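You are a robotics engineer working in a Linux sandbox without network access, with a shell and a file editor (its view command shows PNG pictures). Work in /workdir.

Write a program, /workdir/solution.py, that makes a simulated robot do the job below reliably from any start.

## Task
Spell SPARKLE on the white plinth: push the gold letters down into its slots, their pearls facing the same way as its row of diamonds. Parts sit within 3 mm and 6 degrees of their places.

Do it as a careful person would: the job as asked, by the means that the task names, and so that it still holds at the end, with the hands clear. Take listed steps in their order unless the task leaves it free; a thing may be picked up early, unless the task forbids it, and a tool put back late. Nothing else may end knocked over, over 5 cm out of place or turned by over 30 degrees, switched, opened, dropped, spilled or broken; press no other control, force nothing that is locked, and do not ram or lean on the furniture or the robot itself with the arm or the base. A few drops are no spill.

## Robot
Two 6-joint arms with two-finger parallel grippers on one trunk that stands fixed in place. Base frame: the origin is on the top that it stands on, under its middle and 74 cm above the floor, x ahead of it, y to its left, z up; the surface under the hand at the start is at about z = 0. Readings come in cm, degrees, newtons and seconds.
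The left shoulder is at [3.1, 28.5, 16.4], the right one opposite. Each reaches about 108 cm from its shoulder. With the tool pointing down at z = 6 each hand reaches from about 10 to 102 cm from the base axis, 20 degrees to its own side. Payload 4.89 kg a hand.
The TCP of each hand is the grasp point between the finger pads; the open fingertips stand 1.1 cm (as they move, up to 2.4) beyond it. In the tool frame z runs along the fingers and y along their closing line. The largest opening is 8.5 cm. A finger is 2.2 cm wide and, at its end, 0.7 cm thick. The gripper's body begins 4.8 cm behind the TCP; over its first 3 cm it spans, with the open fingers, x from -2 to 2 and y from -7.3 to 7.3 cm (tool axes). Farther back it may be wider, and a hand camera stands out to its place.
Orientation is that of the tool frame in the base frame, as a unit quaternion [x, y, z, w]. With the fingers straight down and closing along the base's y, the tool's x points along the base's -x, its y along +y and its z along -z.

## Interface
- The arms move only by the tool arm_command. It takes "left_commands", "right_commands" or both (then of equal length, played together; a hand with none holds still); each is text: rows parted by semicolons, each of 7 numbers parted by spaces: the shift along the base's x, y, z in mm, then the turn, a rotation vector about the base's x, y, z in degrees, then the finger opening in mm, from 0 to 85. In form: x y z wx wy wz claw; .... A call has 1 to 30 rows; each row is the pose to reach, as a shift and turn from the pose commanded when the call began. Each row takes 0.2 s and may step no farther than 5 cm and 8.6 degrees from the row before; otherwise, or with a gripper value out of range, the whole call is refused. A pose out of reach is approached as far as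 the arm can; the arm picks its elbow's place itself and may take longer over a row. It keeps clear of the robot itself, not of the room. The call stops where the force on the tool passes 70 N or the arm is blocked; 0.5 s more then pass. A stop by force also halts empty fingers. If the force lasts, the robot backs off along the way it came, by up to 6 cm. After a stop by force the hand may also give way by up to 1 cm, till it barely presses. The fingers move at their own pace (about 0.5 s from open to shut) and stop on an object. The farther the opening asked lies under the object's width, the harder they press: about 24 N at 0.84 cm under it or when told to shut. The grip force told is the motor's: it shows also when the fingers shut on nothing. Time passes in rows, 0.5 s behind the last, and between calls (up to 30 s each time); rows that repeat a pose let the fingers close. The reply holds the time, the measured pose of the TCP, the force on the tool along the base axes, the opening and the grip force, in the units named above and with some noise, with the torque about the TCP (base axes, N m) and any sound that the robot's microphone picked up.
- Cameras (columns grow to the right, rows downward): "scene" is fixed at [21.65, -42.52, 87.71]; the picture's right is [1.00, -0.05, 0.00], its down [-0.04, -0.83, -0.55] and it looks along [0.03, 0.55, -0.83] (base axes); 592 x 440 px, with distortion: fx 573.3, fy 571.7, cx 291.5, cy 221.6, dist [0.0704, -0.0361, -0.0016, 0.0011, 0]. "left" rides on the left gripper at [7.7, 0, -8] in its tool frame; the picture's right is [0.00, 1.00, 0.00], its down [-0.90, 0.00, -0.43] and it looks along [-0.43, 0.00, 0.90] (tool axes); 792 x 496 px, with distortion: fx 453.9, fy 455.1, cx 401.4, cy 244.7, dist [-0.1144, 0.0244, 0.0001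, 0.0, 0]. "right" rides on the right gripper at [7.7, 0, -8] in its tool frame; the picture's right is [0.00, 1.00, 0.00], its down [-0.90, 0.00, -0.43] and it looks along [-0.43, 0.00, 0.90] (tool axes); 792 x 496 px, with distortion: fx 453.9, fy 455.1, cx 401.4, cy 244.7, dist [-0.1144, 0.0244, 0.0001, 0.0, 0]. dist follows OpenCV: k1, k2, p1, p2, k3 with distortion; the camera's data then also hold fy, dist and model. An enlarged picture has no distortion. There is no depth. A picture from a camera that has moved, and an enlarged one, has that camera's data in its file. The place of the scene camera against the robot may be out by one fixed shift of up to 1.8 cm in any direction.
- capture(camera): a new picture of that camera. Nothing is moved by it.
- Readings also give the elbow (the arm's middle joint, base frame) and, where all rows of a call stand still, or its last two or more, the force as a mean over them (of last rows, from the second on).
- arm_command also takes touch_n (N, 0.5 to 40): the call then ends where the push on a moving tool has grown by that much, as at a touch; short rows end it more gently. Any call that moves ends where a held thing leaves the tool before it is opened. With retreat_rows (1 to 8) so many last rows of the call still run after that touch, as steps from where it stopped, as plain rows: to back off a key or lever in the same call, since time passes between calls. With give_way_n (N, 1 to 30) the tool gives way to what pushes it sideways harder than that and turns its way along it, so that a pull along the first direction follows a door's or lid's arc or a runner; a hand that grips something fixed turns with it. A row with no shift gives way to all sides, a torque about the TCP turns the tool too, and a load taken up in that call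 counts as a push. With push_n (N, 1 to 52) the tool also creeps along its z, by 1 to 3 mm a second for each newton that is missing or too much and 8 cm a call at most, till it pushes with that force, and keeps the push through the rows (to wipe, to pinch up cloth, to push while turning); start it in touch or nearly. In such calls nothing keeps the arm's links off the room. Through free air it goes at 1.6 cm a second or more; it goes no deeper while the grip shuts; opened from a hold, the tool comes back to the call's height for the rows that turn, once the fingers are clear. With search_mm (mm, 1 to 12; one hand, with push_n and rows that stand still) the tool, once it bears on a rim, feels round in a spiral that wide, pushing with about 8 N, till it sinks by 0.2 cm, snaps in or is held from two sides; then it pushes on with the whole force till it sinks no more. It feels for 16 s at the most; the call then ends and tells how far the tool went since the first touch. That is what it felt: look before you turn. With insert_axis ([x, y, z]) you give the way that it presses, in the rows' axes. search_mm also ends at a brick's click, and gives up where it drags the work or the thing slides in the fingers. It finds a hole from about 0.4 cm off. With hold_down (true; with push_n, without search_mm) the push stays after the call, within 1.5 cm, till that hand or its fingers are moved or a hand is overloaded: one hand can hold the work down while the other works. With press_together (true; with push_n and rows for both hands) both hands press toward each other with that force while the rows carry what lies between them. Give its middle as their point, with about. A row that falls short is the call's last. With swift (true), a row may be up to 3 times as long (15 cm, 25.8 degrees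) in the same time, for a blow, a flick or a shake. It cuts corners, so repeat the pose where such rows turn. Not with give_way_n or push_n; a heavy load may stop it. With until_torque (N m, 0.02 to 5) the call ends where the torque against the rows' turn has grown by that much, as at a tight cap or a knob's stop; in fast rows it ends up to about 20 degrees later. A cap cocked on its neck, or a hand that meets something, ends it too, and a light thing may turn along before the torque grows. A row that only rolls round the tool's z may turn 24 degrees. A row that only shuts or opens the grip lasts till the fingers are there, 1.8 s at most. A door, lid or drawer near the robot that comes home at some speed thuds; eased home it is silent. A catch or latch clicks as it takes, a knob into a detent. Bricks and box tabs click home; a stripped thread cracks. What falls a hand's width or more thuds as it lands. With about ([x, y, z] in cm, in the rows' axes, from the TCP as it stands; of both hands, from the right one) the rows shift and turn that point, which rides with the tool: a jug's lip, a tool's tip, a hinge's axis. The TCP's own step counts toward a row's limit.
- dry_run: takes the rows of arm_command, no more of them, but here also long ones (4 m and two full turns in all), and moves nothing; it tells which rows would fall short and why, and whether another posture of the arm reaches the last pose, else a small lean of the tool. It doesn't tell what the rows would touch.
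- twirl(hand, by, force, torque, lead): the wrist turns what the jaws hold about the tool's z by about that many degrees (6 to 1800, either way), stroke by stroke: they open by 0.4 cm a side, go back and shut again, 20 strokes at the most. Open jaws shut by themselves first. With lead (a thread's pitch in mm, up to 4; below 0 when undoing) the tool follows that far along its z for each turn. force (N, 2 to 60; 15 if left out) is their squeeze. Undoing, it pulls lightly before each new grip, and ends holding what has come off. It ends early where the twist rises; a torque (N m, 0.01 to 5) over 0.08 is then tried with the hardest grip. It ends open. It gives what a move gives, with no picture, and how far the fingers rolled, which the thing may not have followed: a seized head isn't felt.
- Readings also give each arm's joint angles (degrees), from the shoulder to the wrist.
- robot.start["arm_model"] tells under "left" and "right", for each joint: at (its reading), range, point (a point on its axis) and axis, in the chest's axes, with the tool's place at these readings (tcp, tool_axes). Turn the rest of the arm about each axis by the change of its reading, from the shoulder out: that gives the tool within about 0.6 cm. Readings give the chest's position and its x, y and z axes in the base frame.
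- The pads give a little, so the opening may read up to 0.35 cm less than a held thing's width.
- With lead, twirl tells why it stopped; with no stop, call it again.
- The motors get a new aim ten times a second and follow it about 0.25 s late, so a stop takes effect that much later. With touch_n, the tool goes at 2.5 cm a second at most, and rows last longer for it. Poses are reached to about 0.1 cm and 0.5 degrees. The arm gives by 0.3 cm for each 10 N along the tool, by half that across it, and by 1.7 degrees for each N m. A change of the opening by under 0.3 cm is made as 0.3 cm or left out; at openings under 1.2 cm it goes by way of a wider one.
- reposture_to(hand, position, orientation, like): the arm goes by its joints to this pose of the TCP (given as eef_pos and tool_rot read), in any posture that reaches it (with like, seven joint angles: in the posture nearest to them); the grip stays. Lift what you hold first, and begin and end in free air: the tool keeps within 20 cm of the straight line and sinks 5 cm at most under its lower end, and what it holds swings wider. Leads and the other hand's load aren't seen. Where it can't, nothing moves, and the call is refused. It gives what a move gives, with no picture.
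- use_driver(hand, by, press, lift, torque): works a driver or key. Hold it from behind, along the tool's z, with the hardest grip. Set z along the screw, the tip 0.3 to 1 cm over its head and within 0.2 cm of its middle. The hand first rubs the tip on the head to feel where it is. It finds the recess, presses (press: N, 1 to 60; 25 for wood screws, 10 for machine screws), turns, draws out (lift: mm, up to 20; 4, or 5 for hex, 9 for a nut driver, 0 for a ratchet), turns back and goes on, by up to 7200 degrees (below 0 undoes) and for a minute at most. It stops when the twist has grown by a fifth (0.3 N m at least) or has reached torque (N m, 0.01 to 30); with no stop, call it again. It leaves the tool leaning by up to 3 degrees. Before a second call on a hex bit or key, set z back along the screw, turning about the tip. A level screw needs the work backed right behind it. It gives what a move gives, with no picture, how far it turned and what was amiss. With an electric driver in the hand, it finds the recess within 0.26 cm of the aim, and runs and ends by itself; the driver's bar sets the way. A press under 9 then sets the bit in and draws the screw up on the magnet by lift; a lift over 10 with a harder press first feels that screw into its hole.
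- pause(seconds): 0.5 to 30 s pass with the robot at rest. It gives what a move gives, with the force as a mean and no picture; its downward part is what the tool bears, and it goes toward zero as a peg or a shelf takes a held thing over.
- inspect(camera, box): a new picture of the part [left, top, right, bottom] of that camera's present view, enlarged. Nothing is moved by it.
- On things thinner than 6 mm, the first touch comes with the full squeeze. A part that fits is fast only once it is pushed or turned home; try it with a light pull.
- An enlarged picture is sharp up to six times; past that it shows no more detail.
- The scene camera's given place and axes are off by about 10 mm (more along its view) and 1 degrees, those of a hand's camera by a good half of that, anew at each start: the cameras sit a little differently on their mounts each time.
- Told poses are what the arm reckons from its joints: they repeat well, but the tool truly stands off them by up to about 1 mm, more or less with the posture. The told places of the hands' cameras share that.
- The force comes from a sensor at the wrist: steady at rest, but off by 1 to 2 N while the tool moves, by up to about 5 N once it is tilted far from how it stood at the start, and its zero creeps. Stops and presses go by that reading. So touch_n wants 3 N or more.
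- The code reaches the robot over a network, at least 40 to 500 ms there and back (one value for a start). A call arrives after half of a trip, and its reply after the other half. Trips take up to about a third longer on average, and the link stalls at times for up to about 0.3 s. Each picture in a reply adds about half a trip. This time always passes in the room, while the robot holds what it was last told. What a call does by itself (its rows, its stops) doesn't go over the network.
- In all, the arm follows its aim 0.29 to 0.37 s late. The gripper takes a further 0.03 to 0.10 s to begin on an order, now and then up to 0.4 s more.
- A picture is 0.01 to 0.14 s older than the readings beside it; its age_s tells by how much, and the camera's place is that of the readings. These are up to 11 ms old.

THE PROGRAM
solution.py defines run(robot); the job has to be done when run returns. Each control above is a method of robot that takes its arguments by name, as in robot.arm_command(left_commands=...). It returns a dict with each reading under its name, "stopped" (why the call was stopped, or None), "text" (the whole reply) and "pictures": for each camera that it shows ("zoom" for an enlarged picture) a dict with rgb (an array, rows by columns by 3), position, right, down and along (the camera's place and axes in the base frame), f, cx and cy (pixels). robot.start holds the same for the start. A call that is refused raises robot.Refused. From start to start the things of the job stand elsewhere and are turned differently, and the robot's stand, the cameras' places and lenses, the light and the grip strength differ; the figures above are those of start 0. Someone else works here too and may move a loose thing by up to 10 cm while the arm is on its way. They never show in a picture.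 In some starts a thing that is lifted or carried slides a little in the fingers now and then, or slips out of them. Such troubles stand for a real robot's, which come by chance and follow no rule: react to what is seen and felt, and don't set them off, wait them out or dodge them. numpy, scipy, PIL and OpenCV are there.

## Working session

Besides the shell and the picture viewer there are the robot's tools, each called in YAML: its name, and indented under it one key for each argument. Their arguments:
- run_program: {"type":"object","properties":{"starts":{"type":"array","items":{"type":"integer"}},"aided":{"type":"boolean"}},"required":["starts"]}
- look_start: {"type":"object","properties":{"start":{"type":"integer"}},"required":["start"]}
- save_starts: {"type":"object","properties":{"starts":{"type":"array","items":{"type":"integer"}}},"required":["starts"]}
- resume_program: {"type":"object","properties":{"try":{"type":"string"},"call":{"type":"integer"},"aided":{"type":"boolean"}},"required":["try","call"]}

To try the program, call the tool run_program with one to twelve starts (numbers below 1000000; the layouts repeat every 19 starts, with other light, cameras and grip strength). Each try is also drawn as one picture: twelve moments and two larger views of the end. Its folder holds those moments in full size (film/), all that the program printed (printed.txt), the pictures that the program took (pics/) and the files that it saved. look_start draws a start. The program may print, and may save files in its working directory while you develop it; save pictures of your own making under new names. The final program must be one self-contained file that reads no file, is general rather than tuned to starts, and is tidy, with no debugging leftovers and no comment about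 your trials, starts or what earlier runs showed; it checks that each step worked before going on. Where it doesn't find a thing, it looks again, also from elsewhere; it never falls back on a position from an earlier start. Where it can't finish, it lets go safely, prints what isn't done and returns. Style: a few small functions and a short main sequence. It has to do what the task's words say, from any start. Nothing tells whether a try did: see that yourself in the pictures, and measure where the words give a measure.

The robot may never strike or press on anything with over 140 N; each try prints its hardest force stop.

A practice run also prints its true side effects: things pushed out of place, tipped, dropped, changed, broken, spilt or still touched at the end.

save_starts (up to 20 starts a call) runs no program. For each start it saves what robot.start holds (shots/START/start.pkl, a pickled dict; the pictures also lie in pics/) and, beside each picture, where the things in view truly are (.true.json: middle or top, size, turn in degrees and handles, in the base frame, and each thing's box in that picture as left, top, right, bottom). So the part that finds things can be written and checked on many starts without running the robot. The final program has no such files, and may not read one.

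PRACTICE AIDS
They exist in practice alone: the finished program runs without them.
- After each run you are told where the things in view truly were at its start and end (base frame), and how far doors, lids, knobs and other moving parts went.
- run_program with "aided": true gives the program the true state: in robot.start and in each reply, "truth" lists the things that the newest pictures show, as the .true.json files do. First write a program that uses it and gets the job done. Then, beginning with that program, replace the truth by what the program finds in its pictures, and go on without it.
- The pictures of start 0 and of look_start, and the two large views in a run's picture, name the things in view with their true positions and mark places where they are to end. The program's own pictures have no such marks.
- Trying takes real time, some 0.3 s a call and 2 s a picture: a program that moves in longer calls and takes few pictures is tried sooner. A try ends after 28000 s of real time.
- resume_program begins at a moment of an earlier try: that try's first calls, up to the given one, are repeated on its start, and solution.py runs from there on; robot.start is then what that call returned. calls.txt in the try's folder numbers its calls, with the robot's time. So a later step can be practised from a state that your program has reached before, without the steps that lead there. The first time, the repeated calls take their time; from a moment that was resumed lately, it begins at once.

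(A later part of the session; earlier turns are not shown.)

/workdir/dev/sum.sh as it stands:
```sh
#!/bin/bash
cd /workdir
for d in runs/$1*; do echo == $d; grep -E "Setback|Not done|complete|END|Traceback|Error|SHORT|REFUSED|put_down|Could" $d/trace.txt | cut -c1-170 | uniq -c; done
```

```bash
cd /workdir; df -h . /tmp; free -m; ls runs | tail -20; dev/sum.sh 022 2>&1 | head -120
```

```text
Filesystem      Size  Used Avail Use% Mounted on
/dev/vda        252G  9.8G   72G  12% /
/dev/vda        252G  9.8G   72G  12% /
               total        used        free      shared  buff/cache   available
Mem:            3984         349        3405          13         465        3634
Swap:              0           0           0
021_start111
021_start112
021_start113
021_start114
021_start115
021_start116
021_start117
021_start118
022_start195
022_start196
022_start197
022_start198
022_start199
022_start200
022_start201
022_start202
022_start203
022_start204
022_start205
022_start206
== runs/022_start195
      1   14   25.8   SHORT P([25.24, 42.24, 37.01] r[-41.4, -164.1, -15.3]) t: 25.8
      1 SPARKLE stands complete.
      1  314  852.3  END cpu 125
== runs/022_start196
      1 SPARKLE stands complete.
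      1  283  679.5  END cpu 117
== runs/022_start197
      1   15   27.1   SHORT P([25.24, 42.24, 37.01] r[-41.4, -164.1, -15.3]) t: 27.1
== runs/022_start198
      1 SPARKLE stands complete.
      1  299  757.0  END cpu 117
== runs/022_start199
== runs/022_start200
      1 SPARKLE stands complete.
      1  308  764.5  END cpu 121
== runs/022_start201
      1   14   24.1   SHORT P([25.24, 42.24, 37.01] r[-41.4, -164.1, -15.3]) t: 24.1
      1 Setback: the left camera found no steady plinth
      1 Setback: the left arm has no free way
      1 Setback: the left hand did not get a proper grip on A
      4 Setback: the left arm has no free way
      1 SPARKLE stands complete.
      1  440 1123.2  END cpu 158
== runs/022_start202
== runs/022_start203
== runs/022_start204
      1   14   28.1   SHORT P([25.24, 42.24, 37.01] r[-41.4, -164.1, -15.3]) t: 28.1
== runs/022_start205
== runs/022_start206
      1 Setback: the right hand did not get a proper grip on S
      1 SPARKLE stands complete.
      1  330  840.5  END cpu 129
```

```bash
cd /workdir; ls -la runs/022_start202 runs/022_start203; tail -20 runs/022_start202/trace.txt; echo; tail -5 runs/022_start202/calls.txt; echo; tail -20 runs/022_start203/trace.txt; tail -5 runs/022_start203/calls.txt; cat runs/022_start202/printed.txt | tail
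```

```text
runs/022_start202:
total 1448
drwxr-xr-x  4 agent agent    4096 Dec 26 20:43 .
drwxr-xr-x 75 agent agent    4096 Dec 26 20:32 ..
-rw-r--r--  1 agent agent    1648 Jan  1  1970 calls.txt
drwxr-xr-x  2 agent agent    4096 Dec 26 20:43 film
-rw-r--r--  1 agent agent 1363258 Jan  1  1970 film.png
drwxr-xr-x  2 agent agent    4096 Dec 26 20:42 pics
-rw-r--r--  1 agent agent       0 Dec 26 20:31 printed.txt
-rw-r--r--  1 agent agent   87906 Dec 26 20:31 solution.py
-rw-r--r--  1 agent agent    6006 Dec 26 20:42 trace.txt

runs/022_start203:
total 1452
drwxr-xr-x  4 agent agent    4096 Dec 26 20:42 .
drwxr-xr-x 75 agent agent    4096 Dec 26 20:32 ..
-rw-r--r--  1 agent agent    1510 Jan  1  1970 calls.txt
drwxr-xr-x  2 agent agent    4096 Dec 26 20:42 film
-rw-r--r--  1 agent agent 1366203 Jan  1  1970 film.png
drwxr-xr-x  2 agent agent    4096 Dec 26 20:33 pics
-rw-r--r--  1 agent agent       0 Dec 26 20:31 printed.txt
-rw-r--r--  1 agent agent   87906 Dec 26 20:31 solution.py
-rw-r--r--  1 agent agent    5824 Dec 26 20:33 trace.txt
  56  138.1       fit plinth share 0.96 moved 0.06 0.0
  56  138.1       fit plinth share 0.96 moved 0.15 1.0
  56  138.1       fit plinth share 0.88 moved 0.10 1.0
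  56  138.1       fit plinth share 0.91 moved 0.23 1.0
  56  138.1       fit plinth share 0.78 moved 0.12 1.1
  56  138.1       fit plinth share 0.89 moved 0.31 1.0
  56  138.1    = diamond_evidence 1.96 cpu 0.0
  56  138.1   > examine [35.97, -27.03, 1.93] ()
  62  154.1    = recognise (R P([36.65, -25.37, 0.69] r[90.1, -6.3, -6.7]) True) cpu 1.9
  62  154.1   = examine True cpu 2.1
  62  154.1   > examine [45.53, -17.6, 2.0] [3]
  67  168.2    = recognise (S P([44.35, -17.43, 0.69] r[75.4, 58.0, 57.8]) True) cpu 1.5
  67  168.2   = examine True cpu 1.7
  67  168.2   > examine [25.32, -13.22, 3.39] [5]
  71  178.4    = recognise (P P([21.38, -11.98, 2.74] r[76.4, 56.4, 56.6]) True) cpu 2.3
  71  178.4   = examine True cpu 2.4
  71  178.4   > examine [31.1, 59.79, 1.83] [7]
  77  195.1    = recognise (A P([31.25, 58.25, 0.68] r[3.4, -125.9, -127.0]) True) cpu 1.6
  77  195.1   = examine True cpu 34.3
  77  195.1   > examine [16.24, 54.84, 1.93] [10]

76 195.1 s arm_command
77 195.5 s capture
78 207.3 s arm_command
79 209.6 s arm_command
80 210.0 s capture

  53  116.6       fit plinth share 0.69 moved 0.11 0.8
  53  116.6       fit plinth share 0.80 moved 0.24 0.8
  53  116.6    = diamond_evidence 1.88 cpu 0.0
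  56  124.9       fit plinth share 0.96 moved 0.35 0.1
  56  124.9       fit plinth share 0.96 moved 0.16 0.9
  56  124.9       fit plinth share 0.81 moved 0.24 0.9
  56  124.9       fit plinth share 0.85 moved 0.11 0.9
  56  124.9       fit plinth share 0.77 moved 0.31 0.9
  56  124.9       fit plinth share 0.82 moved 0.09 0.9
  56  124.9    = diamond_evidence -2.64 cpu 0.0
  56  124.9   > examine [26.78, -2.51, 2.31] ()
  62  138.4    = recognise (R P([26.95, 0.52, 0.86] r[70.2, 0.1, 0.0]) True) cpu 2.1
  62  138.4   = examine True cpu 2.3
  62  138.4   > examine [45.0, 43.5, 1.69] [3]
  68  152.6    = recognise (A P([43.62, 43.87, 0.6] r[-71.2, 71.6, -69.4]) True) cpu 1.7
  68  152.6   = examine True cpu 1.9
  68  152.6   > examine [31.38, -25.29, 1.98] [6]
  74  167.6    = recognise (P P([32.31, -22.69, 0.8] r[89.8, -10.3, -10.2]) True) cpu 2.1
  74  167.6   = examine True cpu 2.4
  74  167.6   > examine [36.16, 44.31, 4.94] [9]
70 159.8 s capture
71 163.4 s arm_command
72 163.4 s capture
73 167.6 s arm_command
74 167.7 s capture
```

```bash
cd /workdir; cat dev/x_debug.py; cat dev/build.sh; dmesg 2>/dev/null | tail -20; for s in 195 196 197 198 199 200 201 202 203 204 205 206; do echo $s $(stat -c '%y' runs/022_start$s/solution.py | cut -c12-19) $(stat -c '%y' runs/022_start$s/trace.txt | cut -c12-19) $(tail -1 runs/022_start$s/trace.txt | cut -c1-80); done
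```

```text
# ================================================================ DEBUG
import pickle,time,traceback
LOG=[];TRUTH={};CALLS=[0];DEPTH=[0];STACK=[]
def _short(t): return t['name'][5].upper() if t['name'].startswith('gold') else ('plinth' if 'plinth' in t['name'] else 'stand %d'%(t['centre'][1]>15))
class Spy:
    def __init__(s,r): s.r=r; s.start=r.start; s.t=0
    def __getattr__(s,n):
        def f(**k):
            CALLS[0]+=1
            try: out=getattr(s.r,n)(**k)
            except s.r.Refused as e: say('REFUSED',e,k); raise
            s.t=out.get('t',s.t)
            if n=='arm_command':
                s.last=out
                if out['stopped']: say('STOP',out['stopped'],[np.round(out[h+'_contact_force'],1).tolist() for h in HANDS])
            for t in out.get('truth',[]): TRUTH[_short(t)]=t
            return out
        return f if n!='Refused' else s.r.Refused
OUT=open('trace.txt','w')
_print=print
def print(*a,**k):
    _print(*a,file=OUT,flush=True)
    if str(a[0]).startswith(('Not','SPARKLE','Trace','Could')): _print(*a)
def say(*a): print('%4d %6.1f'%(CALLS[0],ROBOT.t),' '*DEPTH[0],*a,flush=True)
def show(v):
    if isinstance(v,np.ndarray) and v.shape==(4,4): return 'P(%s r%s)'%(np.round(v[:3,3],2).tolist(),np.round(Rotation.from_matrix(v[:3,:3]).as_rotvec(degrees=True),1).tolist())
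    if isinstance(v,np.ndarray): return str(np.round(v,2).tolist()) if v.size<8 else 'arr'
    if isinstance(v,(float,np.floating)): return '%.2f'%v
    if isinstance(v,(tuple,list)): return '('+' '.join(show(x) for x in v)+')' if len(v)<8 and not any(isinstance(x,View) for x in v) else '[%d]'%len(v)
    if isinstance(v,(Cell,View,dict)) or callable(v): return '.'
    return str(v)
def state(c): return dict(now={k:v for k,v in c.now.items() if k not in('pictures','truth')},claw=dict(c.claw),things=dict(c.things),held=dict(c.held),mount=dict(c.mount),front_known=c.front_known,unsure=c.unsure,setbacks=c.setbacks)
def trace(name,enter=True,after=None):
    f=globals()[name]
    def g(*a,**k):
        if enter: say('>',name,*[show(x) for x in a if not isinstance(x,Cell)])
        if enter and a and isinstance(a[0],Cell): LOG.append(('state',CALLS[0],name,state(a[0]),[x for x in a[1:] if isinstance(x,(str,float,np.ndarray))]))
        DEPTH[0]+=1; STACK.append(name); t0=time.process_time()
        try: out=f(*a,**k)
        finally: DEPTH[0]-=1; STACK.pop()
        if after: after(a,out,time.process_time()-t0)
        return out
    globals()[name]=g
def res(name): return lambda a,out,dt: say('=',name,show(out),'cpu %.1f'%dt)
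def versus(name,frame):
    c=box_of(name,frame)[0]; out='%s at %s yaw %.1f tilt %.0f'%(name,np.round(c[:3,3],2).tolist(),heading(frame),np.degrees(np.arccos(np.clip(frame[2,2],-1,1))))
    t=TRUTH.get(name)
    return out+(' | true %s %s %s'%(t['centre'],t['yaw'],t['tilt']) if t else '')
def _view(a,v,dt):
    d={k:getattr(v,k) for k in ('hand','lens','bend','told','camera','robot','distance')}; d['png']=cv2.imencode('.png',v.rgb)[1]
    LOG.append(('view',CALLS[0],tuple(STACK),d,state(a[0]),dict(TRUTH)))
def _things(a,o,dt):
    for n,f in a[0].things.items(): say('  ',versus(n,f))
def _held(a,o,dt): say('  held',versus(a[0].held[a[1]][0],a[0].load(a[1])),'grip',show(a[0].held[a[1]][1]),'open',a[0].opening(a[1]))
def _fit(a,o,dt):
    if STACK[-1:] and STACK[-1] in('pick','drag','measure_hold','sight_slot','check_word','find_stands','fit_plinth'): say('  fit',a[1],'share %.2f moved %.2f %.1f'%(o[1],*mismatch(o[0],a[2])))
def _play(a,o,dt):
    if not o and not a[0].now['stopped']: say('SHORT',show(a[2][-1]),a[0].now['text'])
def _run(robot,_run=run):
    global ROBOT
    ROBOT=Spy(robot)
    for n in ('drag','pick','hand_over','insert','put_down','fetch','calibrate','find_front','relocate_plinth','check_word','leave','sight_slot','find_stands'): trace(n)
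    trace('survey',after=_things); trace('examine',after=res('examine')); trace('take_view',False,_view); trace('measure_hold',after=_held)
    trace('fit',False,_fit); trace('play',False,_play); trace('fit_plinth',False)
    trace('close_on',False,lambda a,o,dt:say('  closed',a[0].opening(a[1]),'want',show(a[3])))
    trace('solve_mount',False,lambda a,o,dt:say('  mount',show(o)))
    trace('plan_pick',False,lambda a,o,dt:say('  plan',a[1],show(o),'cpu %.1f'%dt))
    for n in ('recognise','diamond_evidence','plan_handover')+EXTRA: trace(n,False,res(n))
    try: _run(ROBOT)
    except Exception: print(traceback.format_exc())
    say('END cpu %.0f'%time.process_time())
    pickle.dump(LOG,open('log.pkl','wb'))
EXTRA=()
run=_run
#!/bin/bash
cd /workdir
if [ "$1" = final ]; then cat src/*.py > solution.py; else cat src/*.py dev/x_debug.py > solution.py; fi
python3 -c "import solution" && wc -l solution.py
195 20:31:42 20:58:17 314 852.3 END cpu 125
196 20:32:17 20:57:07 283 679.5 END cpu 117
197 20:32:01 20:43:22 80 201.7 > examine [45.08, -11.24, 1.91] [11]
198 20:32:17 20:57:57 299 757.0 END cpu 117
199 20:31:57 20:50:13 80 222.3 > examine [27.56, -4.46, 3.44] [12]
200 20:31:43 20:57:49 308 764.5 END cpu 121
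201 20:31:58 21:01:48 440 1123.2 END cpu 158
202 20:31:43 20:42:49 77 195.1 > examine [16.24, 54.84, 1.93] [10]
203 20:31:45 20:33:55 74 167.6 > examine [36.16, 44.31, 4.94] [9]
204 20:31:59 20:43:23 76 213.8 > examine [26.32, -16.46, 1.77] [9]
205 20:32:16 20:43:12 69 187.2 > examine [31.56, -3.24, 4.78] [6]
206 20:32:15 20:58:53 330 840.5 END cpu 129
```

```bash
cd /workdir; wc -l src/*.py; cat src/a_geom.py src/b_arm.py src/c_shape.py
```

```text
   89 src/a_geom.py
  112 src/b_arm.py
  129 src/c_shape.py
  258 src/d_move.py
  170 src/e_view.py
  107 src/f_fit.py
  178 src/g_find.py
  194 src/h_letters.py
  183 src/i_grips.py
  292 src/j_do.py
 1712 total
"""Spell SPARKLE on the plinth.

The hand cameras find the plinth, the stands and the letters. Each letter is picked up, passed
to the other hand if it needs a new grip, and lowered into its slot. Lengths are in cm, angles
in degrees and poses are 4 x 4 matrices. A letter's frame has x along its foot bar, y towards
its back and z up from the bar's underside; the plinth's frame is that of its middle letter.
"""
from collections import namedtuple
from contextlib import suppress
from dataclasses import dataclass, field, replace
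from functools import cache, cached_property
from itertools import product

import cv2
import numpy as np
from scipy import ndimage
from scipy.spatial.distance import cdist
from scipy.spatial.transform import Rotation

WORD = "SPARKLE"
HANDS = ("left", "right")
OTHER = {"left": "right", "right": "left"}
X, Y, Z = np.eye(3)


class Trouble(Exception):
    """A step did not work."""


class NoWay(Trouble):
    """A move was not made, for want of a free way."""


# ---------------------------------------------------------------- poses

def pose(position=(0, 0, 0), rotation=np.eye(3)):
    position, rotation = np.asarray(position, float), np.asarray(rotation, float)
    out = np.zeros(np.broadcast_shapes(position.shape[:-1], rotation.shape[:-2]) + (4, 4))
    out[..., :3, :3], out[..., :3, 3], out[..., 3, 3] = rotation, position, 1
    return out


def turn(vector):
    return Rotation.from_rotvec(vector, degrees=True).as_matrix()


def turn_between(a, b):
    return Rotation.from_matrix(b[..., :3, :3] @ a[:3, :3].T).as_rotvec(degrees=True)


def nudge(step):
    """The pose of a shift and a rotation vector."""
    return pose(step[:3], turn(step[3:6]))


def place(frame, points):
    return np.asarray(points) @ np.swapaxes(frame[..., :3, :3], -1, -2) + frame[..., None, :3, 3]


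def dot(a, b):
    return (a * b).sum(-1)


def length(v):
    return np.sqrt(dot(v, v))


def unit(v):
    return v / (length(v)[..., None] + 1e-12)


def bearing(azimuth, elevation):
    azimuth, elevation = np.broadcast_arrays(np.radians(azimuth), np.radians(elevation))
    return np.stack([np.cos(azimuth) * np.cos(elevation), np.sin(azimuth) * np.cos(elevation), np.sin(elevation)], -1)


def heading(frame):
    return np.degrees(np.arctan2(frame[1, 0], frame[0, 0]))


def mismatch(a, b):
    """The distance and the angle between two poses."""
    return length(a[:3, 3] - b[:3, 3]), length(turn_between(a, b))


inverse = np.linalg.inv
ABOUT_FACE = np.diag([-1., -1, 1, 1])


# ---------------------------------------------------------------- the arms' shape and reach

SHOULDER = np.array([6, 42, 16.4])  # the left arm; the right one is its mirror image
UPPER_ARM, FOREARM, WRIST_ASIDE, WRIST_AHEAD, TOOL = 42.5, 39.2, 13.4, 10.0, 24.2
MIRROR = {"left": np.array([1, 1, 1]), "right": np.array([1, -1, 1])}
JOINT_LOW = np.array([-120, -90, 14, -60, 18, -170])
JOINT_HIGH = np.array([120, 100, 160, 265, 162, 170])
JOINT_COST = np.array([1.5, 1, 1, .6, .6, .3]) / 100
HOME = {"left": np.array([-30., -8, 80, 72, 90, 0]), "right": np.array([-5., -8, 80, 72, 90, 0])}
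PARKING = np.array([(pan, lift, bend, lift + bend, 90, 0) for pan in range(-75, 106, 15)
                    for lift, bend in ((-8, 80), (-25, 95), (-5, 50), (-25, 60))], float)
PANS = np.arange(-120, 121, 2)
DRUM = np.insert(SHOULDER - 13.8 * bearing(90 - PANS, 0), 3, 8.8, axis=1)  # a ball round the shoulder's drum, at each pan
POST = np.array([[0, 0, 2, 6.0], [3, 0, 8, 5.0], [-4, 0, 8, 5.0]]
                + [[0, 0, z, 3.5] for z in range(12, 100, 5)])


def skeleton(hand, joints):
    """Shoulder, elbow, the two wrist points, the shoulder's axis and the tool pose."""
    pan, lift, bend, pitch, swing, roll = np.radians(joints).T[..., None]
    ahead, aside = X * np.cos(pan) - Y * np.sin(pan), X * np.sin(pan) + Y * np.cos(pan)

    def leaning(angle):
        return ahead * np.sin(angle) + Z * np.cos(angle)

    elbow = SHOULDER + UPPER_ARM * leaning(lift)
    wrist = elbow + FOREARM * leaning(lift + bend)
    link = leaning(lift + bend - pitch + np.pi / 2)
    centre = wrist - WRIST_ASIDE * aside + WRIST_AHEAD * link
    z = -leaning(lift + bend - pitch) * np.sin(swing) - aside * np.cos(swing)
    x = np.cross(z, link) * np.sin(roll) - link * np.cos(roll)
    shoulder, elbow, wrist, centre, aside, x, z = (
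        v * MIRROR[hand] for v in (SHOULDER + 0 * x, elbow, wrist, centre, aside, x, z))
    tool = pose(centre + TOOL * z, np.stack([x, np.cross(z, x), z], -1))
    return shoulder, elbow, wrist, centre, aside, tool


def joints_for(hand, tool):
    """The joint angles for tool poses, with NaN where a pose is out of reach."""
    x, z, tip = (tool[..., :3, k] * MIRROR[hand] for k in (0, 2, 3))
    centre = tip - TOOL * z - SHOULDER
    with np.errstate(invalid="ignore", divide="ignore"):
        radius = length(centre[..., :2])
        pan = -np.arctan2(centre[..., 1], centre[..., 0]) - np.arcsin(WRIST_ASIDE / radius)
        aside = X * np.sin(pan)[..., None] + Y * np.cos(pan)[..., None]
        ahead, link = np.cross(aside, Z), unit(np.cross(z, aside))
        wrist = centre - WRIST_AHEAD * link
        out, up = dot(wrist, ahead), wrist[..., 2]
        bend = np.arccos((out**2 + up**2 - UPPER_ARM**2 - FOREARM**2) / (2 * UPPER_ARM * FOREARM))
        lift = np.arctan2(out, up) - np.arctan2(FOREARM * np.sin(bend), UPPER_ARM + FOREARM * np.cos(bend))
        pitch = (lift + bend + np.arctan2(link[..., 2], dot(link, ahead)) + 1.3) % (2 * np.pi) - 1.3
        roll = np.arctan2(dot(x, np.cross(z, link)), -dot(x, link))
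        joints = np.degrees(np.stack([pan, lift, bend, pitch, np.arccos(-dot(z, aside)), roll], -1))
    allowed = ((joints > JOINT_LOW) & (joints < JOINT_HIGH)).all(-1) & (radius > WRIST_ASIDE + 2.5)
    return np.where(allowed[..., None], joints, np.nan)


def fingertip(opening):
    """How far the fingertips stand beyond the TCP."""
    return np.sqrt(5.715**2 - (opening / 2 - .5)**2) - 3.3


@cache
def hand_balls(opening):
    """Balls (x, y, z, radius) that fill the fingers and, the last five, the gripper's body and camera."""
    gap, tip = opening / 2, fingertip(opening)
    finger = [(x, gap + .35, tip - z, .37) for x in (-.75, 0, .75) for z in (.35, 1.05, 1.75, 2.5, 3.3)]
    finger += [(x, gap + .95, tip - z, .4) for x in (-.35, .35) for z in (1, 1.8, 2.6, 3.4)]
    finger += [(x, gap + y, tip - 4.8, 1) for x, y in ((-1, 1), (1, 1), (-.5, 2.4), (.5, 2.4))]
    finger += [(0, y, z, 1.4) for y, z in np.linspace((gap + 2.4, tip - 4.8), (6, -8.3), 4)[1:]]
    finger += [(0, 2, -7.2, 2.4)]
    body = [(0, 0, -12, 4.4), (0, 0, -16, 4.4), (-4.5, 0, -10, 2.8), (8, 0, -9.7, 2.6), (5.3, 0, -11, 1.5)]
    return np.vstack([finger, np.array(finger) * [1, -1, 1, 1], body])


def hands_at(tools, openings):
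    return moved_balls(tools, np.array([hand_balls(round(opening, 1)) for opening in openings]))


def moved_balls(frame, balls):
    centres = place(frame, balls[..., :3])
    return np.concatenate([centres, np.broadcast_to(balls[..., 3:], centres.shape[:-1] + (1,))], -1)


def arm_balls(hand, joints):
    """Balls that fill the arm's foot, its upper arm, its forearm and its wrist."""
    shoulder, elbow, wrist, centre, aside, tool = skeleton(hand, joints)
    along = tool[..., :3, 2]

    def chain(a, b, count, radius):
        centres = np.linspace(a, b, count, axis=-2)
        return np.concatenate([centres, np.full(centres.shape[:-1] + (1,), radius)], -1)

    foot = [chain(shoulder - 14 * Z, shoulder - 14 * Z, 1, 7.8), chain(shoulder - 8 * Z, shoulder + 2 * Z, 3, 6.4),
            chain(shoulder - 6 * aside, shoulder - 15 * aside, 3, 6.4)]
    upper = [chain(shoulder - 13.8 * aside + .12 * (elbow - shoulder), elbow - 13.8 * aside, 8, 5.6)]
    fore = [chain(elbow - 2 * aside, elbow - 15 * aside, 3, 6.2), chain(elbow - .7 * aside, wrist, 9, 4.4)]
    bent = wrist - WRIST_ASIDE * aside
    end = [chain(wrist + aside, bent, 4, 4.5), chain(1.15 * bent - .15 * centre, centre, 3, 4.5),
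           chain(centre - 2 * along, centre + 5 * along, 3, 4.5)]
    return [np.concatenate(part, -2) for part in (foot, upper, fore, end)]


def ball_gap(a, b):
    """The least gap between two sets of balls, for each of a's postures."""
    if b.ndim == 2:
        apart = cdist(a[..., :3].reshape(-1, 3), b[:, :3]).reshape(a.shape[:-1] + (-1,))
    else:
        apart = length(a[..., None, :3] - b[..., None, :, :3])
    return (apart - a[..., 3:] - b[..., None, :, 3]).min((-1, -2))


# ---------------------------------------------------------------- the shapes of the things

STROKE = .475  # half the width of a letter's strokes
BOWL = [(-1.4, 5.5), (.2, 5.5), (1.1, 5.1), (1.45, 4.25), (1.1, 3.37), (.2, 3), (-1.4, 3)]
STEM = [(-1.4, .55), (-1.4, 5.5)]
STROKES = {
    "S": [[(1.3, 4.7), (.75, 5.3), (0, 5.5), (-.75, 5.3), (-1.3, 4.6), (-1.1, 3.65), (0, 3.2), (1.1, 2.75),
           (1.3, 1.75), (.75, 1.1), (0, .9), (-.75, 1.1), (-1.3, 1.7)]],
    "P": [STEM, BOWL],
    "A": [[(-1.5, .55), (-.17, 5.5), (.17, 5.5), (1.5, .55)], [(-1, 2.25), (1, 2.25)]],
    "R": [STEM, BOWL, [(-.1, 3), (1.35, .55)]],
    "K": [STEM, [(1.3, 5.5), (-1.1, 3)], [(-.45, 3.6), (1.35, .55)]],
    "L": [STEM, [(-1.4, .92), (1.45, .92)]],
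    "E": [STEM, [(-1.4, 5.5), (1.45, 5.5)], [(-1.4, 3.2), (.9, 3.2)], [(-1.4, .92), (1.45, .92)]],
    "T": [[(0, .55), (0, 5.5)], [(-1.45, 5.5), (1.45, 5.5)]],
}
LETTER_BALLS = np.array([(x, 0, z, .9) for x in (-1.5, 0, 1.5) for z in np.linspace(-.5, 5.3, 5)])
SIZES = {"plinth": (36, 7, 2.8), "stand": (15.6, 16, 2)}  # their frames lie in the middle of the top
LEEWAY = {"plinth": (.1, .1, 0), "stand": (.6, .4, 0)}  # for how roughly their places are known
SLOTS = 5.0 * np.arange(-3, 4)
SLOT = (2.12, .92)
SEATS = {letter: pose(x * X) for letter, x in zip(WORD, SLOTS)}


def rectangle(left, right, low, high):
    return np.array([(left, low), (right, low), (right, high), (left, high)], float)


def capsule(a, b, radius):
    angles = np.arctan2(b[1] - a[1], b[0] - a[0]) + np.radians(np.linspace(-90, 90, 6))
    cap = radius * np.c_[np.cos(angles), np.sin(angles)]
    return np.vstack([b + cap, a - cap])


def segments(letter):
    return [np.array(pair) for line in STROKES[letter] for pair in zip(line, line[1:])]


def prisms(letter):
    """A letter as convex outlines in (x, z), each with half its thickness."""
    foot = [(rectangle(-2.2, 2.2, 0, .45), .7), (rectangle(-1, 1, -1.05, 0), .4), (rectangle(-.9, .9, -1.2, -1), .3)]
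    return foot + [(capsule(a, b, STROKE), .5) for a, b in segments(letter)]


def upright(flat, y=0.):
    return np.insert(flat, 1, y, axis=-1)


def spaced(a, b, step):
    count = max(round(length(b - a) / step), 1)
    return a + (np.arange(count)[:, None] + .5) / count * (b - a)


def border(outline, step):
    """Points along an anticlockwise outline, each with the outward normal there."""
    sides = zip(outline, np.roll(outline, -1, 0))
    return np.array([(p, unit(b - a)[::-1] * [1, -1]) for a, b in sides for p in spaced(a, b, step)])


@cache
def letter_edges(letter):
    """Points on a letter's edges, each with the normals of the two faces that meet there."""
    edges = []
    for outline, half in prisms(letter):
        for side in (-1, 1):
            edges += [(upright(p, side * half), upright(n), side * Y) for p, n in border(outline, .25)]
        normals = border(outline, 99)[:, 1]
        for p, n, m in zip(outline, normals, np.roll(normals, 1, 0)):
            edges += [(upright(p, y * half), upright(n), upright(m)) for y in (-.6, -.2, .2, .6)]
    return np.array(edges)


@cache
def letter_hulls(letter):
    """The corners of a letter's convex pieces, its ridges of pearls among them."""
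    hulls = [np.vstack([upright(outline, -half), upright(outline, half)]) for outline, half in prisms(letter)]
    return hulls + [upright(np.vstack([capsule(a, b, .12)]), -.74) for a, b in segments(letter)]


@cache
def letter_core(letter):
    """Points along the middle of a letter's strokes and of its bar."""
    return upright(np.vstack([spaced(a, b, .9) for a, b in segments(letter) + [np.array([(-2.3, .2), (2.3, .2)])]]))


@cache
def letter_map(letter):
    """The distance from a letter's outline, on a half-millimetre grid that begins at (-6, -5)."""
    outside = np.ones((300, 240), np.uint8)
    for outline, _ in prisms(letter):
        cv2.fillConvexPoly(outside, np.round(20 * (outline + [6, 5])).astype(np.int32), 0)
    return cv2.distanceTransform(outside, cv2.DIST_L2, cv2.DIST_MASK_PRECISE) / 20


def letter_gap(letter, points):
    """How far points, given in a letter's frame, are from it."""
    flat = points[..., ::2] + [6, 5]
    within = np.clip(flat, 0, [11.9, 14.9])
    column, row = np.moveaxis((20 * within + .5).astype(int), -1, 0)
    return np.hypot(letter_map(letter)[row, column] + length(flat - within), np.maximum(np.abs(points[..., 1]) - .7, 0))


@cache
def block_edges(kind):
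    """Like letter_edges: the rim of a block's top, and the rims of the plinth's slots."""
    long, wide, _ = np.array(SIZES[kind]) / 2
    rims = [border(rectangle(-long, long, -wide, wide), 1)]
    if kind == "plinth":
        rims += [border(rectangle(x - SLOT[0] / 2, x + SLOT[0] / 2, -SLOT[1] / 2, SLOT[1] / 2)[::-1], .3) for x in SLOTS]
    return np.array([((*p, 0), (*n, 0), Z) for p, n in np.vstack(rims)])


def box_of(name, frame):
    """The middle and the half sizes of the box round a thing."""
    if name in STROKES:
        return frame @ pose(2.4 * Z), np.array([2.2, .7, 3.6])
    half = np.array(SIZES[name.split()[0]]) / 2
    return frame @ pose(-half[2] * Z), half


def thing_gap(name, frame, balls):
    """The least gap between a thing and each set of balls."""
    if name in STROKES:
        return (letter_gap(name, place(inverse(frame), balls[..., :3])) - balls[..., 3]).min(-1)
    centre, half = box_of(name, frame)
    outside = np.abs(place(inverse(centre), balls[..., :3])) - half - LEEWAY[name.split()[0]]
    return (length(np.maximum(outside, 0)) - balls[..., 3]).min(-1)
```

```bash
cd /workdir; cat src/d_move.py src/e_view.py
```

```text
# ---------------------------------------------------------------- the cell and moving in it

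CLUTTER = 9.0  # nothing on the table is higher than this
PLAY = 1.4  # the fingers open this much wider than what they go round
BERTH = 1.5  # the extra room that an arm's links want from the other arm
FRONT_LIMIT, RIGHT_LIMIT, LEFT_LIMIT = 69, -54.5, 85  # the arms keep within these, short of the walls and the shelf
FOOT = {hand: arm_balls(hand, HOME[hand])[0][:4] for hand in HANDS}
ENVELOPE = np.array([[0, 0, -11, 7.8]])  # the robot keeps its own parts out of this ball round a hand
NOTHING = np.array([[0, 0, -99, 0]])


@dataclass
class Cell:
    """The robot and what it knows."""
    robot: object
    now: dict
    claw: dict = field(default_factory=lambda: dict.fromkeys(HANDS, 8.5))
    things: dict = field(default_factory=dict)  # name: pose in the base frame
    held: dict = field(default_factory=dict)  # hand: (letter, the tool's pose in the letter's frame)
    mount: dict = field(default_factory=dict)  # hand: the camera's true pose in its told one
    front_known: bool = False
    unsure: bool = True
    setbacks: int = 0  # since the last letter went in
    dice: np.random.Generator = field(default_factory=lambda: np.random.default_rng(0))

    def tool(self, hand):
        return pose(self.now[hand + "_eef_pos"], Rotation.from_quat(self.now[hand + "_tool_rot"]).as_matrix())

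    def joints(self, hand):
        return np.delete(self.now[hand + "_joint angles"], 2)

    def opening(self, hand):
        return round(self.now[hand + "_opening"], 1)

    def free_hands(self):
        return [hand for hand in HANDS if hand not in self.held]

    def load(self, hand):
        """The pose of the letter in a hand."""
        return self.tool(hand) @ inverse(self.held[hand][1])

    def slot(self, letter):
        return self.things["plinth"] @ SEATS[letter]


def room_gap(balls, floor):
    x, y, z, radius = np.moveaxis(balls, -1, 0)
    return (np.min([z - floor, FRONT_LIMIT - x, y - RIGHT_LIMIT, LEFT_LIMIT - y], 0) - radius).min(-1)


def things_gap(things, balls):
    return np.min([thing_gap(name, frame, balls) for name, frame in things.items()], 0)


def letter_poses(cell):
    return [frame for name, frame in cell.things.items() if name in STROKES]


def drum_gap(hand, pan, frames):
    """The least gap between an arm's shoulder drum, on its way out to a pan, and letters at these poses."""
    letters = np.vstack([NOTHING, *(moved_balls(frame, LETTER_BALLS) for frame in frames)])
    gaps = ball_gap(DRUM[:, None] * np.r_[MIRROR[hand], 1], letters)
    return np.interp(pan, PANS, np.minimum.accumulate(gaps[::-1])[::-1])


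def least_pan(cell, hand):
    """An arm stays on the inner side of the letters that its drum would strike, and of the one about to stand there."""
    frames = letter_poses(cell) + [cell.slot(letter) for letter, _ in cell.held.values()]
    return PANS[np.argmax(drum_gap(hand, PANS, frames) > 0)]


def usable_joints(cell, hand, tools):
    joints = joints_for(hand, tools)
    return np.where(joints[..., :1] >= least_pan(cell, hand), joints, np.nan)


def gripper_balls(cell, hand):
    """The gripper as it is, with its load, in the tool frame."""
    load = [moved_balls(inverse(cell.held[hand][1]), LETTER_BALLS)] if hand in cell.held else []
    return np.vstack(load + [hand_balls(round(cell.claw[hand], 1) or cell.opening(hand))])


def link_balls(hand, joints):
    return np.concatenate(arm_balls(hand, joints), -2)[..., 4:, :] + [0, 0, 0, BERTH]


def body_balls(cell, hand, joints=None):
    """All of an arm that moves, as the other arm has to keep clear of it."""
    joints = cell.joints(hand) if joints is None else joints
    gripper = moved_balls(skeleton(hand, joints)[-1], gripper_balls(cell, hand))
    return np.concatenate([link_balls(hand, joints), gripper], -2)


def clearance(hand, joints, gripper, floor=CLUTTER, others=NOTHING):
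    """The least gap, in each posture, between an arm and the room, the robot and other balls.

    The post wants a wide gap, and the wrist has to stay ahead of the shoulder or the arm flips over."""
    foot, upper, fore, end = arm_balls(hand, joints)
    shoulder, _, _, centre, aside, tool = skeleton(hand, joints)
    gripper, links = moved_balls(tool, gripper), np.concatenate([upper, fore, end], -2)
    front = np.concatenate([end, gripper, moved_balls(tool, ENVELOPE)], -2)
    whole = np.concatenate([upper, fore, front], -2)
    return np.min([room_gap(gripper, floor), room_gap(links, max(floor, CLUTTER - 1)) - .5,
                   (ball_gap(whole, POST) - 1) / 3, ball_gap(whole, FOOT[OTHER[hand]]) - 1,
                   ball_gap(links, others) - 1 - BERTH, ball_gap(gripper, others) - 1,
                   ball_gap(front, np.concatenate([foot, upper], -2)) - 2, 2 * ball_gap(front[..., -6:, :], fore[..., 3:, :]) - .6,
                   np.cross(centre - shoulder, aside)[..., 2] * MIRROR[hand][1] - 6], 0)


def effort(a, b):
    return length((b - a) * JOINT_COST)


def shuffled(cell, costs):
    """After setbacks, chance has a say, so that a choice that failed is not made again and again."""
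    return costs + .08 * cell.setbacks * cell.dice.random(len(costs))


def find_route(cell, hand, goal, margin=2.0):
    """Postures from the present one to the goal with free straight joint moves between them."""
    start, gripper, others = cell.joints(hand), gripper_balls(cell, hand), body_balls(cell, OTHER[hand])
    ends = clearance(hand, np.array([start, goal]), gripper, others=others)

    def free(a, b):
        line = np.linspace(a, b, int(np.abs((b - a) * JOINT_COST).max() * 50) + 4)
        need = np.min([margin + 0 * line[:, 0], ends[0] - .2 + 4 * effort(start, line), ends[1] - .2 + 4 * effort(goal, line)], 0)
        return all((clearance(hand, line[k::4], gripper, others=others) > need[k::4]).all() for k in (1, 3, 0, 2))

    if not ends[1] > 0:
        return None
    if free(start, goal):
        return [start, goal]
    vias = start + cell.dice.uniform(-.1, 1.1, (500, 1)) * (goal - start)
    vias += cell.dice.normal(size=(500, 6)) * cell.dice.random((500, 1)) * [30, 30, 30, 40, 30, 30]

    def by_detour(postures):
        postures = np.clip(postures, np.r_[least_pan(cell, hand), JOINT_LOW[1:]], JOINT_HIGH)
        postures = postures[clearance(hand, postures, gripper, others=others) > margin + 1]
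        return list(postures[np.argsort(effort(start, postures) + effort(postures, goal))])

    trees, vias = ([[start]], [[goal]]), by_detour(vias)
    for via in vias[:25] + vias[25::4] + by_detour(PARKING)[:20]:
        joined = []
        for tree in trees:
            nearest = tree[:1] + sorted(tree[1:], key=lambda path: effort(path[-1], via))[:1]
            joined.append(next((path + [via] for path in nearest if free(path[-1], via)), None))
            tree += filter(None, joined[-1:])
        if all(joined):
            return joined[0] + joined[1][-2::-1]
    return None


def play(cell, hand, poses, **options):
    """Move through tool poses; True if the last one was reached."""
    for first in range(0, len(poses), 26):
        part, origin = poses[first:first + 26], cell.tool(hand)
        rows = [(*(10 * (p[:3, 3] - origin[:3, 3])), *turn_between(origin, p), 10 * cell.claw[hand]) for p in part]
        text = "; ".join(" ".join(f"{value:.2f}" for value in row) for row in rows)
        cell.now = cell.robot.arm_command(**{hand + "_commands": text}, **options)
        stopped = cell.now["stopped"]
        if stopped and "left the tool" in stopped:
            cell.now = cell.robot.pause(seconds=1.5)
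        for holder in list(cell.held):
            if cell.opening(holder) < .5:
                cell.unsure = True
                raise Trouble(f"{cell.held.pop(holder)[0]} slipped out of the {holder} hand")
        if stopped or length(cell.tool(hand)[:3, 3] - part[-1][:3, 3]) > .6:
            return False
    return True


def follow(cell, hand, route, goal=None):
    if route is None:
        raise NoWay(f"the {hand} arm has no free way")
    poses = []
    for a, b in zip(route, route[1:]):
        line = skeleton(hand, np.linspace(a, b, 41))[-1]
        steps = [max(length(q[:3, 3] - p[:3, 3]) / 4.2, length(turn_between(p, q)) / 7.5) for p, q in zip(line, line[1:])]
        count = int(max(40 * max(steps), np.abs(b - a).max() / 9)) + 1
        shares = np.r_[.4, np.arange(1, count), count - .3, count] / count
        poses += list(skeleton(hand, a + shares[:, None] * (b - a))[-1])
    if play(cell, hand, poses + [poses[-1] if goal is None else goal]):
        return
    if not cell.now["stopped"]:
        raise NoWay(f"the {hand} arm fell short")
    cell.unsure, cell.setbacks = True, cell.setbacks + 3
    reached = np.argmin([sum(mismatch(passed, cell.tool(hand))) for passed in poses])
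    slide(cell, hand, poses[max(reached - 2, 0)])
    raise Trouble(f"the {hand} arm was stopped on its way")


def make_way(cell, hand, needed=NOTHING, wanted=NOTHING):
    """Park an arm clear of the needed balls and, as far as it can be, of the wanted ones."""
    room = clearance(hand, PARKING, gripper_balls(cell, hand), others=body_balls(cell, OTHER[hand]))
    postures = PARKING[(PARKING[:, 0] >= least_pan(cell, hand)) & (room > 2)]
    body = body_balls(cell, hand, postures)
    costs = np.maximum(6 - ball_gap(body, needed), 0) + .15 * np.clip(6 - ball_gap(body, wanted), 0, 12)
    for joints in postures[np.argsort(shuffled(cell, costs + effort(cell.joints(hand), postures)))[:5]]:
        with suppress(NoWay):
            return follow(cell, hand, find_route(cell, hand, joints))


def travel(cell, hand, goal, then=(), sight=NOTHING, shoo=True):
    """Go to a tool pose through free air. The other arm leaves if it is in the way there, then or of the sight."""
    joints, other = joints_for(hand, np.array([goal, *then])), OTHER[hand]
    if np.isnan(joints).any():
        raise NoWay(f"the {hand} arm does not reach there")
    needed = np.vstack([*body_balls(cell, hand, joints), sight])
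    if shoo:
        if ball_gap(needed, body_balls(cell, other)) > 2 and cell.joints(other)[0] > least_pan(cell, other) - 1:
            with suppress(NoWay):
                return follow(cell, hand, find_route(cell, hand, joints[0]), goal)
        make_way(cell, other, needed, np.vstack(body_balls(cell, hand, np.linspace(cell.joints(hand), joints[0], 6))))
    follow(cell, hand, find_route(cell, hand, joints[0]), goal)


def slide(cell, hand, goal, step=1.5, **options):
    """Move the tool in a straight line; True if it got there."""
    origin = cell.tool(hand)
    shift, twist = goal[:3, 3] - origin[:3, 3], turn_between(origin, goal)
    shares = np.linspace(0, 1, int(max(length(shift) / step, length(twist) / 4)) + 2)[1:, None]
    return play(cell, hand, pose(origin[:3, 3] + shares * shift, turn(shares * twist) @ origin[:3, :3]), **options)


def feel(cell, hand, goal, force=6):
    """Slide to a pose that should be reached without a touch."""
    if not slide(cell, hand, goal, .5, touch_n=force):
        cell.unsure = True
        raise Trouble(f"the {hand} hand met something")


def set_claw(cell, hand, opening):
    cell.claw[hand] = min(opening, 8.5)
    play(cell, hand, [cell.tool(hand)] * 3)


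def backed(tools, distance=7):
    return tools @ pose(-distance * Z)


def raised(tools, gripper):
    """The poses straight above these at which the gripper's balls are clear of the clutter."""
    balls = moved_balls(tools, gripper)
    rise = np.maximum(CLUTTER + 1 - (balls[..., 2] - balls[..., 3]).min(-1), 0)
    return pose(rise[..., None] * Z) @ tools


def withdraw(cell, hand):
    """Bring a hand up out of the clutter. If it is to be empty, it first opens and backs away."""
    if hand not in cell.held:
        if cell.claw[hand] == 0:
            set_claw(cell, hand, cell.opening(hand) + PLAY)
        slide(cell, hand, backed(cell.tool(hand)), 1)
    above = raised(cell.tool(hand), gripper_balls(cell, hand))
    if above[2, 3] > cell.tool(hand)[2, 3] + .3:
        slide(cell, hand, above)


# ---------------------------------------------------------------- looking

CAMERA = pose([7.7, 0, -7.97], [[0, -.9028, -.43], [1, 0, 0], [0, -.43, .9028]])


def disc(radius):
    return cv2.getStructuringElement(cv2.MORPH_ELLIPSE, (2 * int(radius) + 1,) * 2)


def sample(image, pixels, outside=0):
    """The image's values at pixel positions of any shape."""
    flat = pixels.reshape(-1, 2).astype(np.float32)
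    rows = np.pad(flat, ((0, -len(flat) % 512 + 512), (0, 0))).reshape(-1, 512, 2)
    values = cv2.remap(image, rows, None, cv2.INTER_LINEAR, borderValue=outside)
    return values.reshape(-1, *image.shape[2:])[:len(flat)].reshape(pixels.shape[:-1] + image.shape[2:])


@dataclass
class View:
    """A picture, where its camera stood, the robot's balls at that time and how far its subject is."""
    hand: str
    rgb: np.ndarray
    lens: np.ndarray
    bend: np.ndarray
    told: np.ndarray
    camera: np.ndarray
    robot: np.ndarray
    distance: float

    @property
    def eye(self):
        return self.camera[:3, 3]

    def scale(self, point):
        """Pixels to the cm at a point."""
        return self.lens[0, 0] / max((point - self.eye) @ self.camera[:3, 2], 1)

    def pixels(self, points):
        local = (points - self.eye) @ self.camera[:3, :3]
        flat = local[..., :2] / np.maximum(local[..., 2:], .5)
        square = np.minimum(dot(flat, flat), 2)[..., None]
        return flat * (1 + self.bend[0] * square + self.bend[1] * square**2) * self.lens.diagonal()[:2] + self.lens[:2, 2]

    @cached_property
    def smooth(self):
        return cv2.GaussianBlur(self.rgb.astype(np.float32), (0, 0), .7)

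    @cached_property
    def light(self):
        return self.smooth.mean(-1)

    @cached_property
    def warmth(self):
        """How much yellower than the grey table each pixel is."""
        yellow = self.smooth[..., :2].mean(-1) - self.smooth[..., 2]
        ratio = (yellow / (self.light + 1))[(self.light > 50) & (self.free > 0)]
        grey = np.median(ratio[ratio < np.percentile(ratio, 20) + .1]) if ratio.size else 0
        return yellow - np.float32(grey) * self.light

    @cached_property
    def tint(self):
        return self.warmth / (self.light + 40)

    @cached_property
    def gold(self):
        """From 0 to 1: whether a pixel shows gold, a narrow glaring strip or a pearl amid these."""
        scale = self.lens[0, 0] / self.distance
        ground = cv2.morphologyEx(self.light, cv2.MORPH_OPEN, np.ones((int(2.2 * scale) | 1,) * 2, np.uint8))
        glare = np.minimum(((self.light - ground) / (self.light + 20) - .1) / .1, (self.light - 170) / 30)
        metal = np.clip(np.maximum((self.tint - .17) / .12, glare), 0, 1)
        pearl = cv2.morphologyEx(metal, cv2.MORPH_CLOSE, disc(.4 * scale + 1)) * np.clip((self.tint - .035) / .03, 0, 1)
        return cv2.morphologyEx(np.maximum(metal, pearl), cv2.MORPH_CLOSE, disc(.12 * scale + 1))

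    @cached_property
    def glare(self):
        return self.gold * np.clip((self.light - 220) / 25, 0, 1)

    @cached_property
    def free(self):
        """1 where the robot is not in the picture."""
        mask = np.ones(self.rgb.shape[:2], np.float32)
        for ball, (u, v) in zip(self.robot, self.pixels(self.robot[:, :3])):
            depth = (ball[:3] - self.eye) @ self.camera[:3, 2]
            if depth > ball[3]:
                cv2.circle(mask, (int(u), int(v)), int(self.lens[0, 0] * ball[3] / depth) + 4, 0, -1)
        return mask

    def sees(self, points, boxes=()):
        """Whether points are in the picture and behind neither the robot nor one of the boxes."""
        rays = points - self.eye
        reach, way = length(rays)[:, None], unit(rays)
        centres = self.robot[:, :3] - self.eye
        along = way @ centres.T
        hit = (dot(centres, centres) - along**2 < (self.robot[:, 3] + .15)**2) & (along > 0) & (along < reach + .3)
        seen = ~hit.any(1) & (sample(np.ones_like(self.light[6:-6, 6:-6]), self.pixels(points) - 6) > .99)
        return seen & ~hidden(self.eye, points, boxes)


def hidden(eye, points, boxes):
    behind = np.zeros(len(points), bool)
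    for centre, half in boxes:
        origin, ray = place(inverse(centre), [eye]), (points - eye) @ centre[:3, :3] + 1e-9
        a, b = (-half - origin) / ray, (half - origin) / ray
        enters, leaves = np.minimum(a, b).max(1), np.maximum(a, b).min(1)
        behind |= (enters < np.minimum(leaves, 1)) & (leaves > 0)
    return behind


def take_view(cell, hand, target):
    picture = cell.robot.capture(camera=hand)["pictures"][hand]
    lens = np.array([[picture["f"], 0, picture["cx"]], [0, picture["fy"], picture["cy"]], [0, 0, 1]])
    axes = Rotation.from_matrix(np.array([picture[axis] for axis in ("right", "down", "along")]).T)
    told = pose(picture["position"], axes.as_matrix())
    balls = [moved_balls(cell.tool(h), hand_balls(cell.opening(h))[:-5 if h == hand else None]) for h in HANDS]
    balls += [part for h in HANDS for part in arm_balls(h, cell.joints(h))]
    return View(hand, picture["rgb"], lens, np.array(picture["dist"]), told,
                told @ cell.mount.get(hand, np.eye(4)), np.vstack(balls + [POST]), length(told[:3, 3] - target))


SIDES = np.vstack([bearing(np.arange(0, 360, step), elevation)
                   for elevation, step in ((88, 360), (75, 45), (60, 30), (45, 20), (30, 20), (18, 20))])


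def sight_line(eyes, target):
    """Balls that fill the way from cameras to a target, but for its last part."""
    return np.linspace(np.insert(eyes, 3, 1, axis=-1), np.r_[target, 3.5], 10, axis=-2)[..., :-2, :]


def viewpoints(cell, hand, target, distance, dislike, roll, others):
    """Costs and tool poses that show the target well, clear of other balls; dislike rates the SIDES to look from."""
    costs = dislike(SIDES)
    sides, costs = SIDES[costs < 3], costs[costs < 3]
    right = unit(np.cross(Z, sides))
    level = np.stack([right, np.cross(-sides, right), -sides], -1)
    ranges = distance * np.array([1, 1.25, 1.6])
    cameras = pose(target + ranges[:, None, None, None] * sides[:, None], level[:, None] @ turn(np.arange(0, 360, 30)[:, None] * Z))
    costs = costs[:, None] + np.array([0, .35, .9])[:, None, None] - cameras[..., :3, 0] @ roll
    eyes, tools = cameras.reshape(-1, 4, 4)[:, :3, 3], cameras.reshape(-1, 4, 4) @ inverse(CAMERA)
    joints = usable_joints(cell, hand, tools)
    costs = shuffled(cell, costs.ravel()) + .3 * effort(cell.joints(hand), joints)
    found = []
    for some in np.array_split(np.argsort(costs)[:min(1200, np.isfinite(costs).sum())], 20):
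        if len(some) and len(found) < 4:
            sight, (foot, upper) = sight_line(eyes[some], target), arm_balls(hand, joints[some])[:2]
            good = clearance(hand, joints[some], gripper_balls(cell, hand), others=others) > 2
            good &= ball_gap(sight, np.concatenate([foot[:, 1:], upper], 1)) > 0
            good &= ball_gap(sight, np.vstack([POST, FOOT[OTHER[hand]], others[others[:, 3] > 2]])) > 0
            found += [(costs[k], hand, tools[k]) for k in some[good]]
    return found[:4]


def look(cell, hands, target, distance, dislike, roll=0 * X, shoo=True):
    """Point the best placed of the hands' cameras at the target and take a picture; None if none gets there."""
    cell.claw.update(dict.fromkeys(hands, 8.5))
    options = []
    for hand in hands:
        body = body_balls(cell, OTHER[hand])
        others = NOTHING if shoo else np.vstack([body, body - [0, 0, 8, 0]])
        options += viewpoints(cell, hand, target, distance, dislike, roll, others)
    for _, hand, tool in sorted(options, key=lambda option: option[0]):
        with suppress(NoWay):
            travel(cell, hand, tool, sight=sight_line((tool @ CAMERA)[:3, 3], target), shoo=shoo)
            return take_view(cell, hand, target)
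    return None


def towards(side):
    return lambda sides: np.arccos(np.clip(sides @ unit(side), -1, 1)) * 2
```

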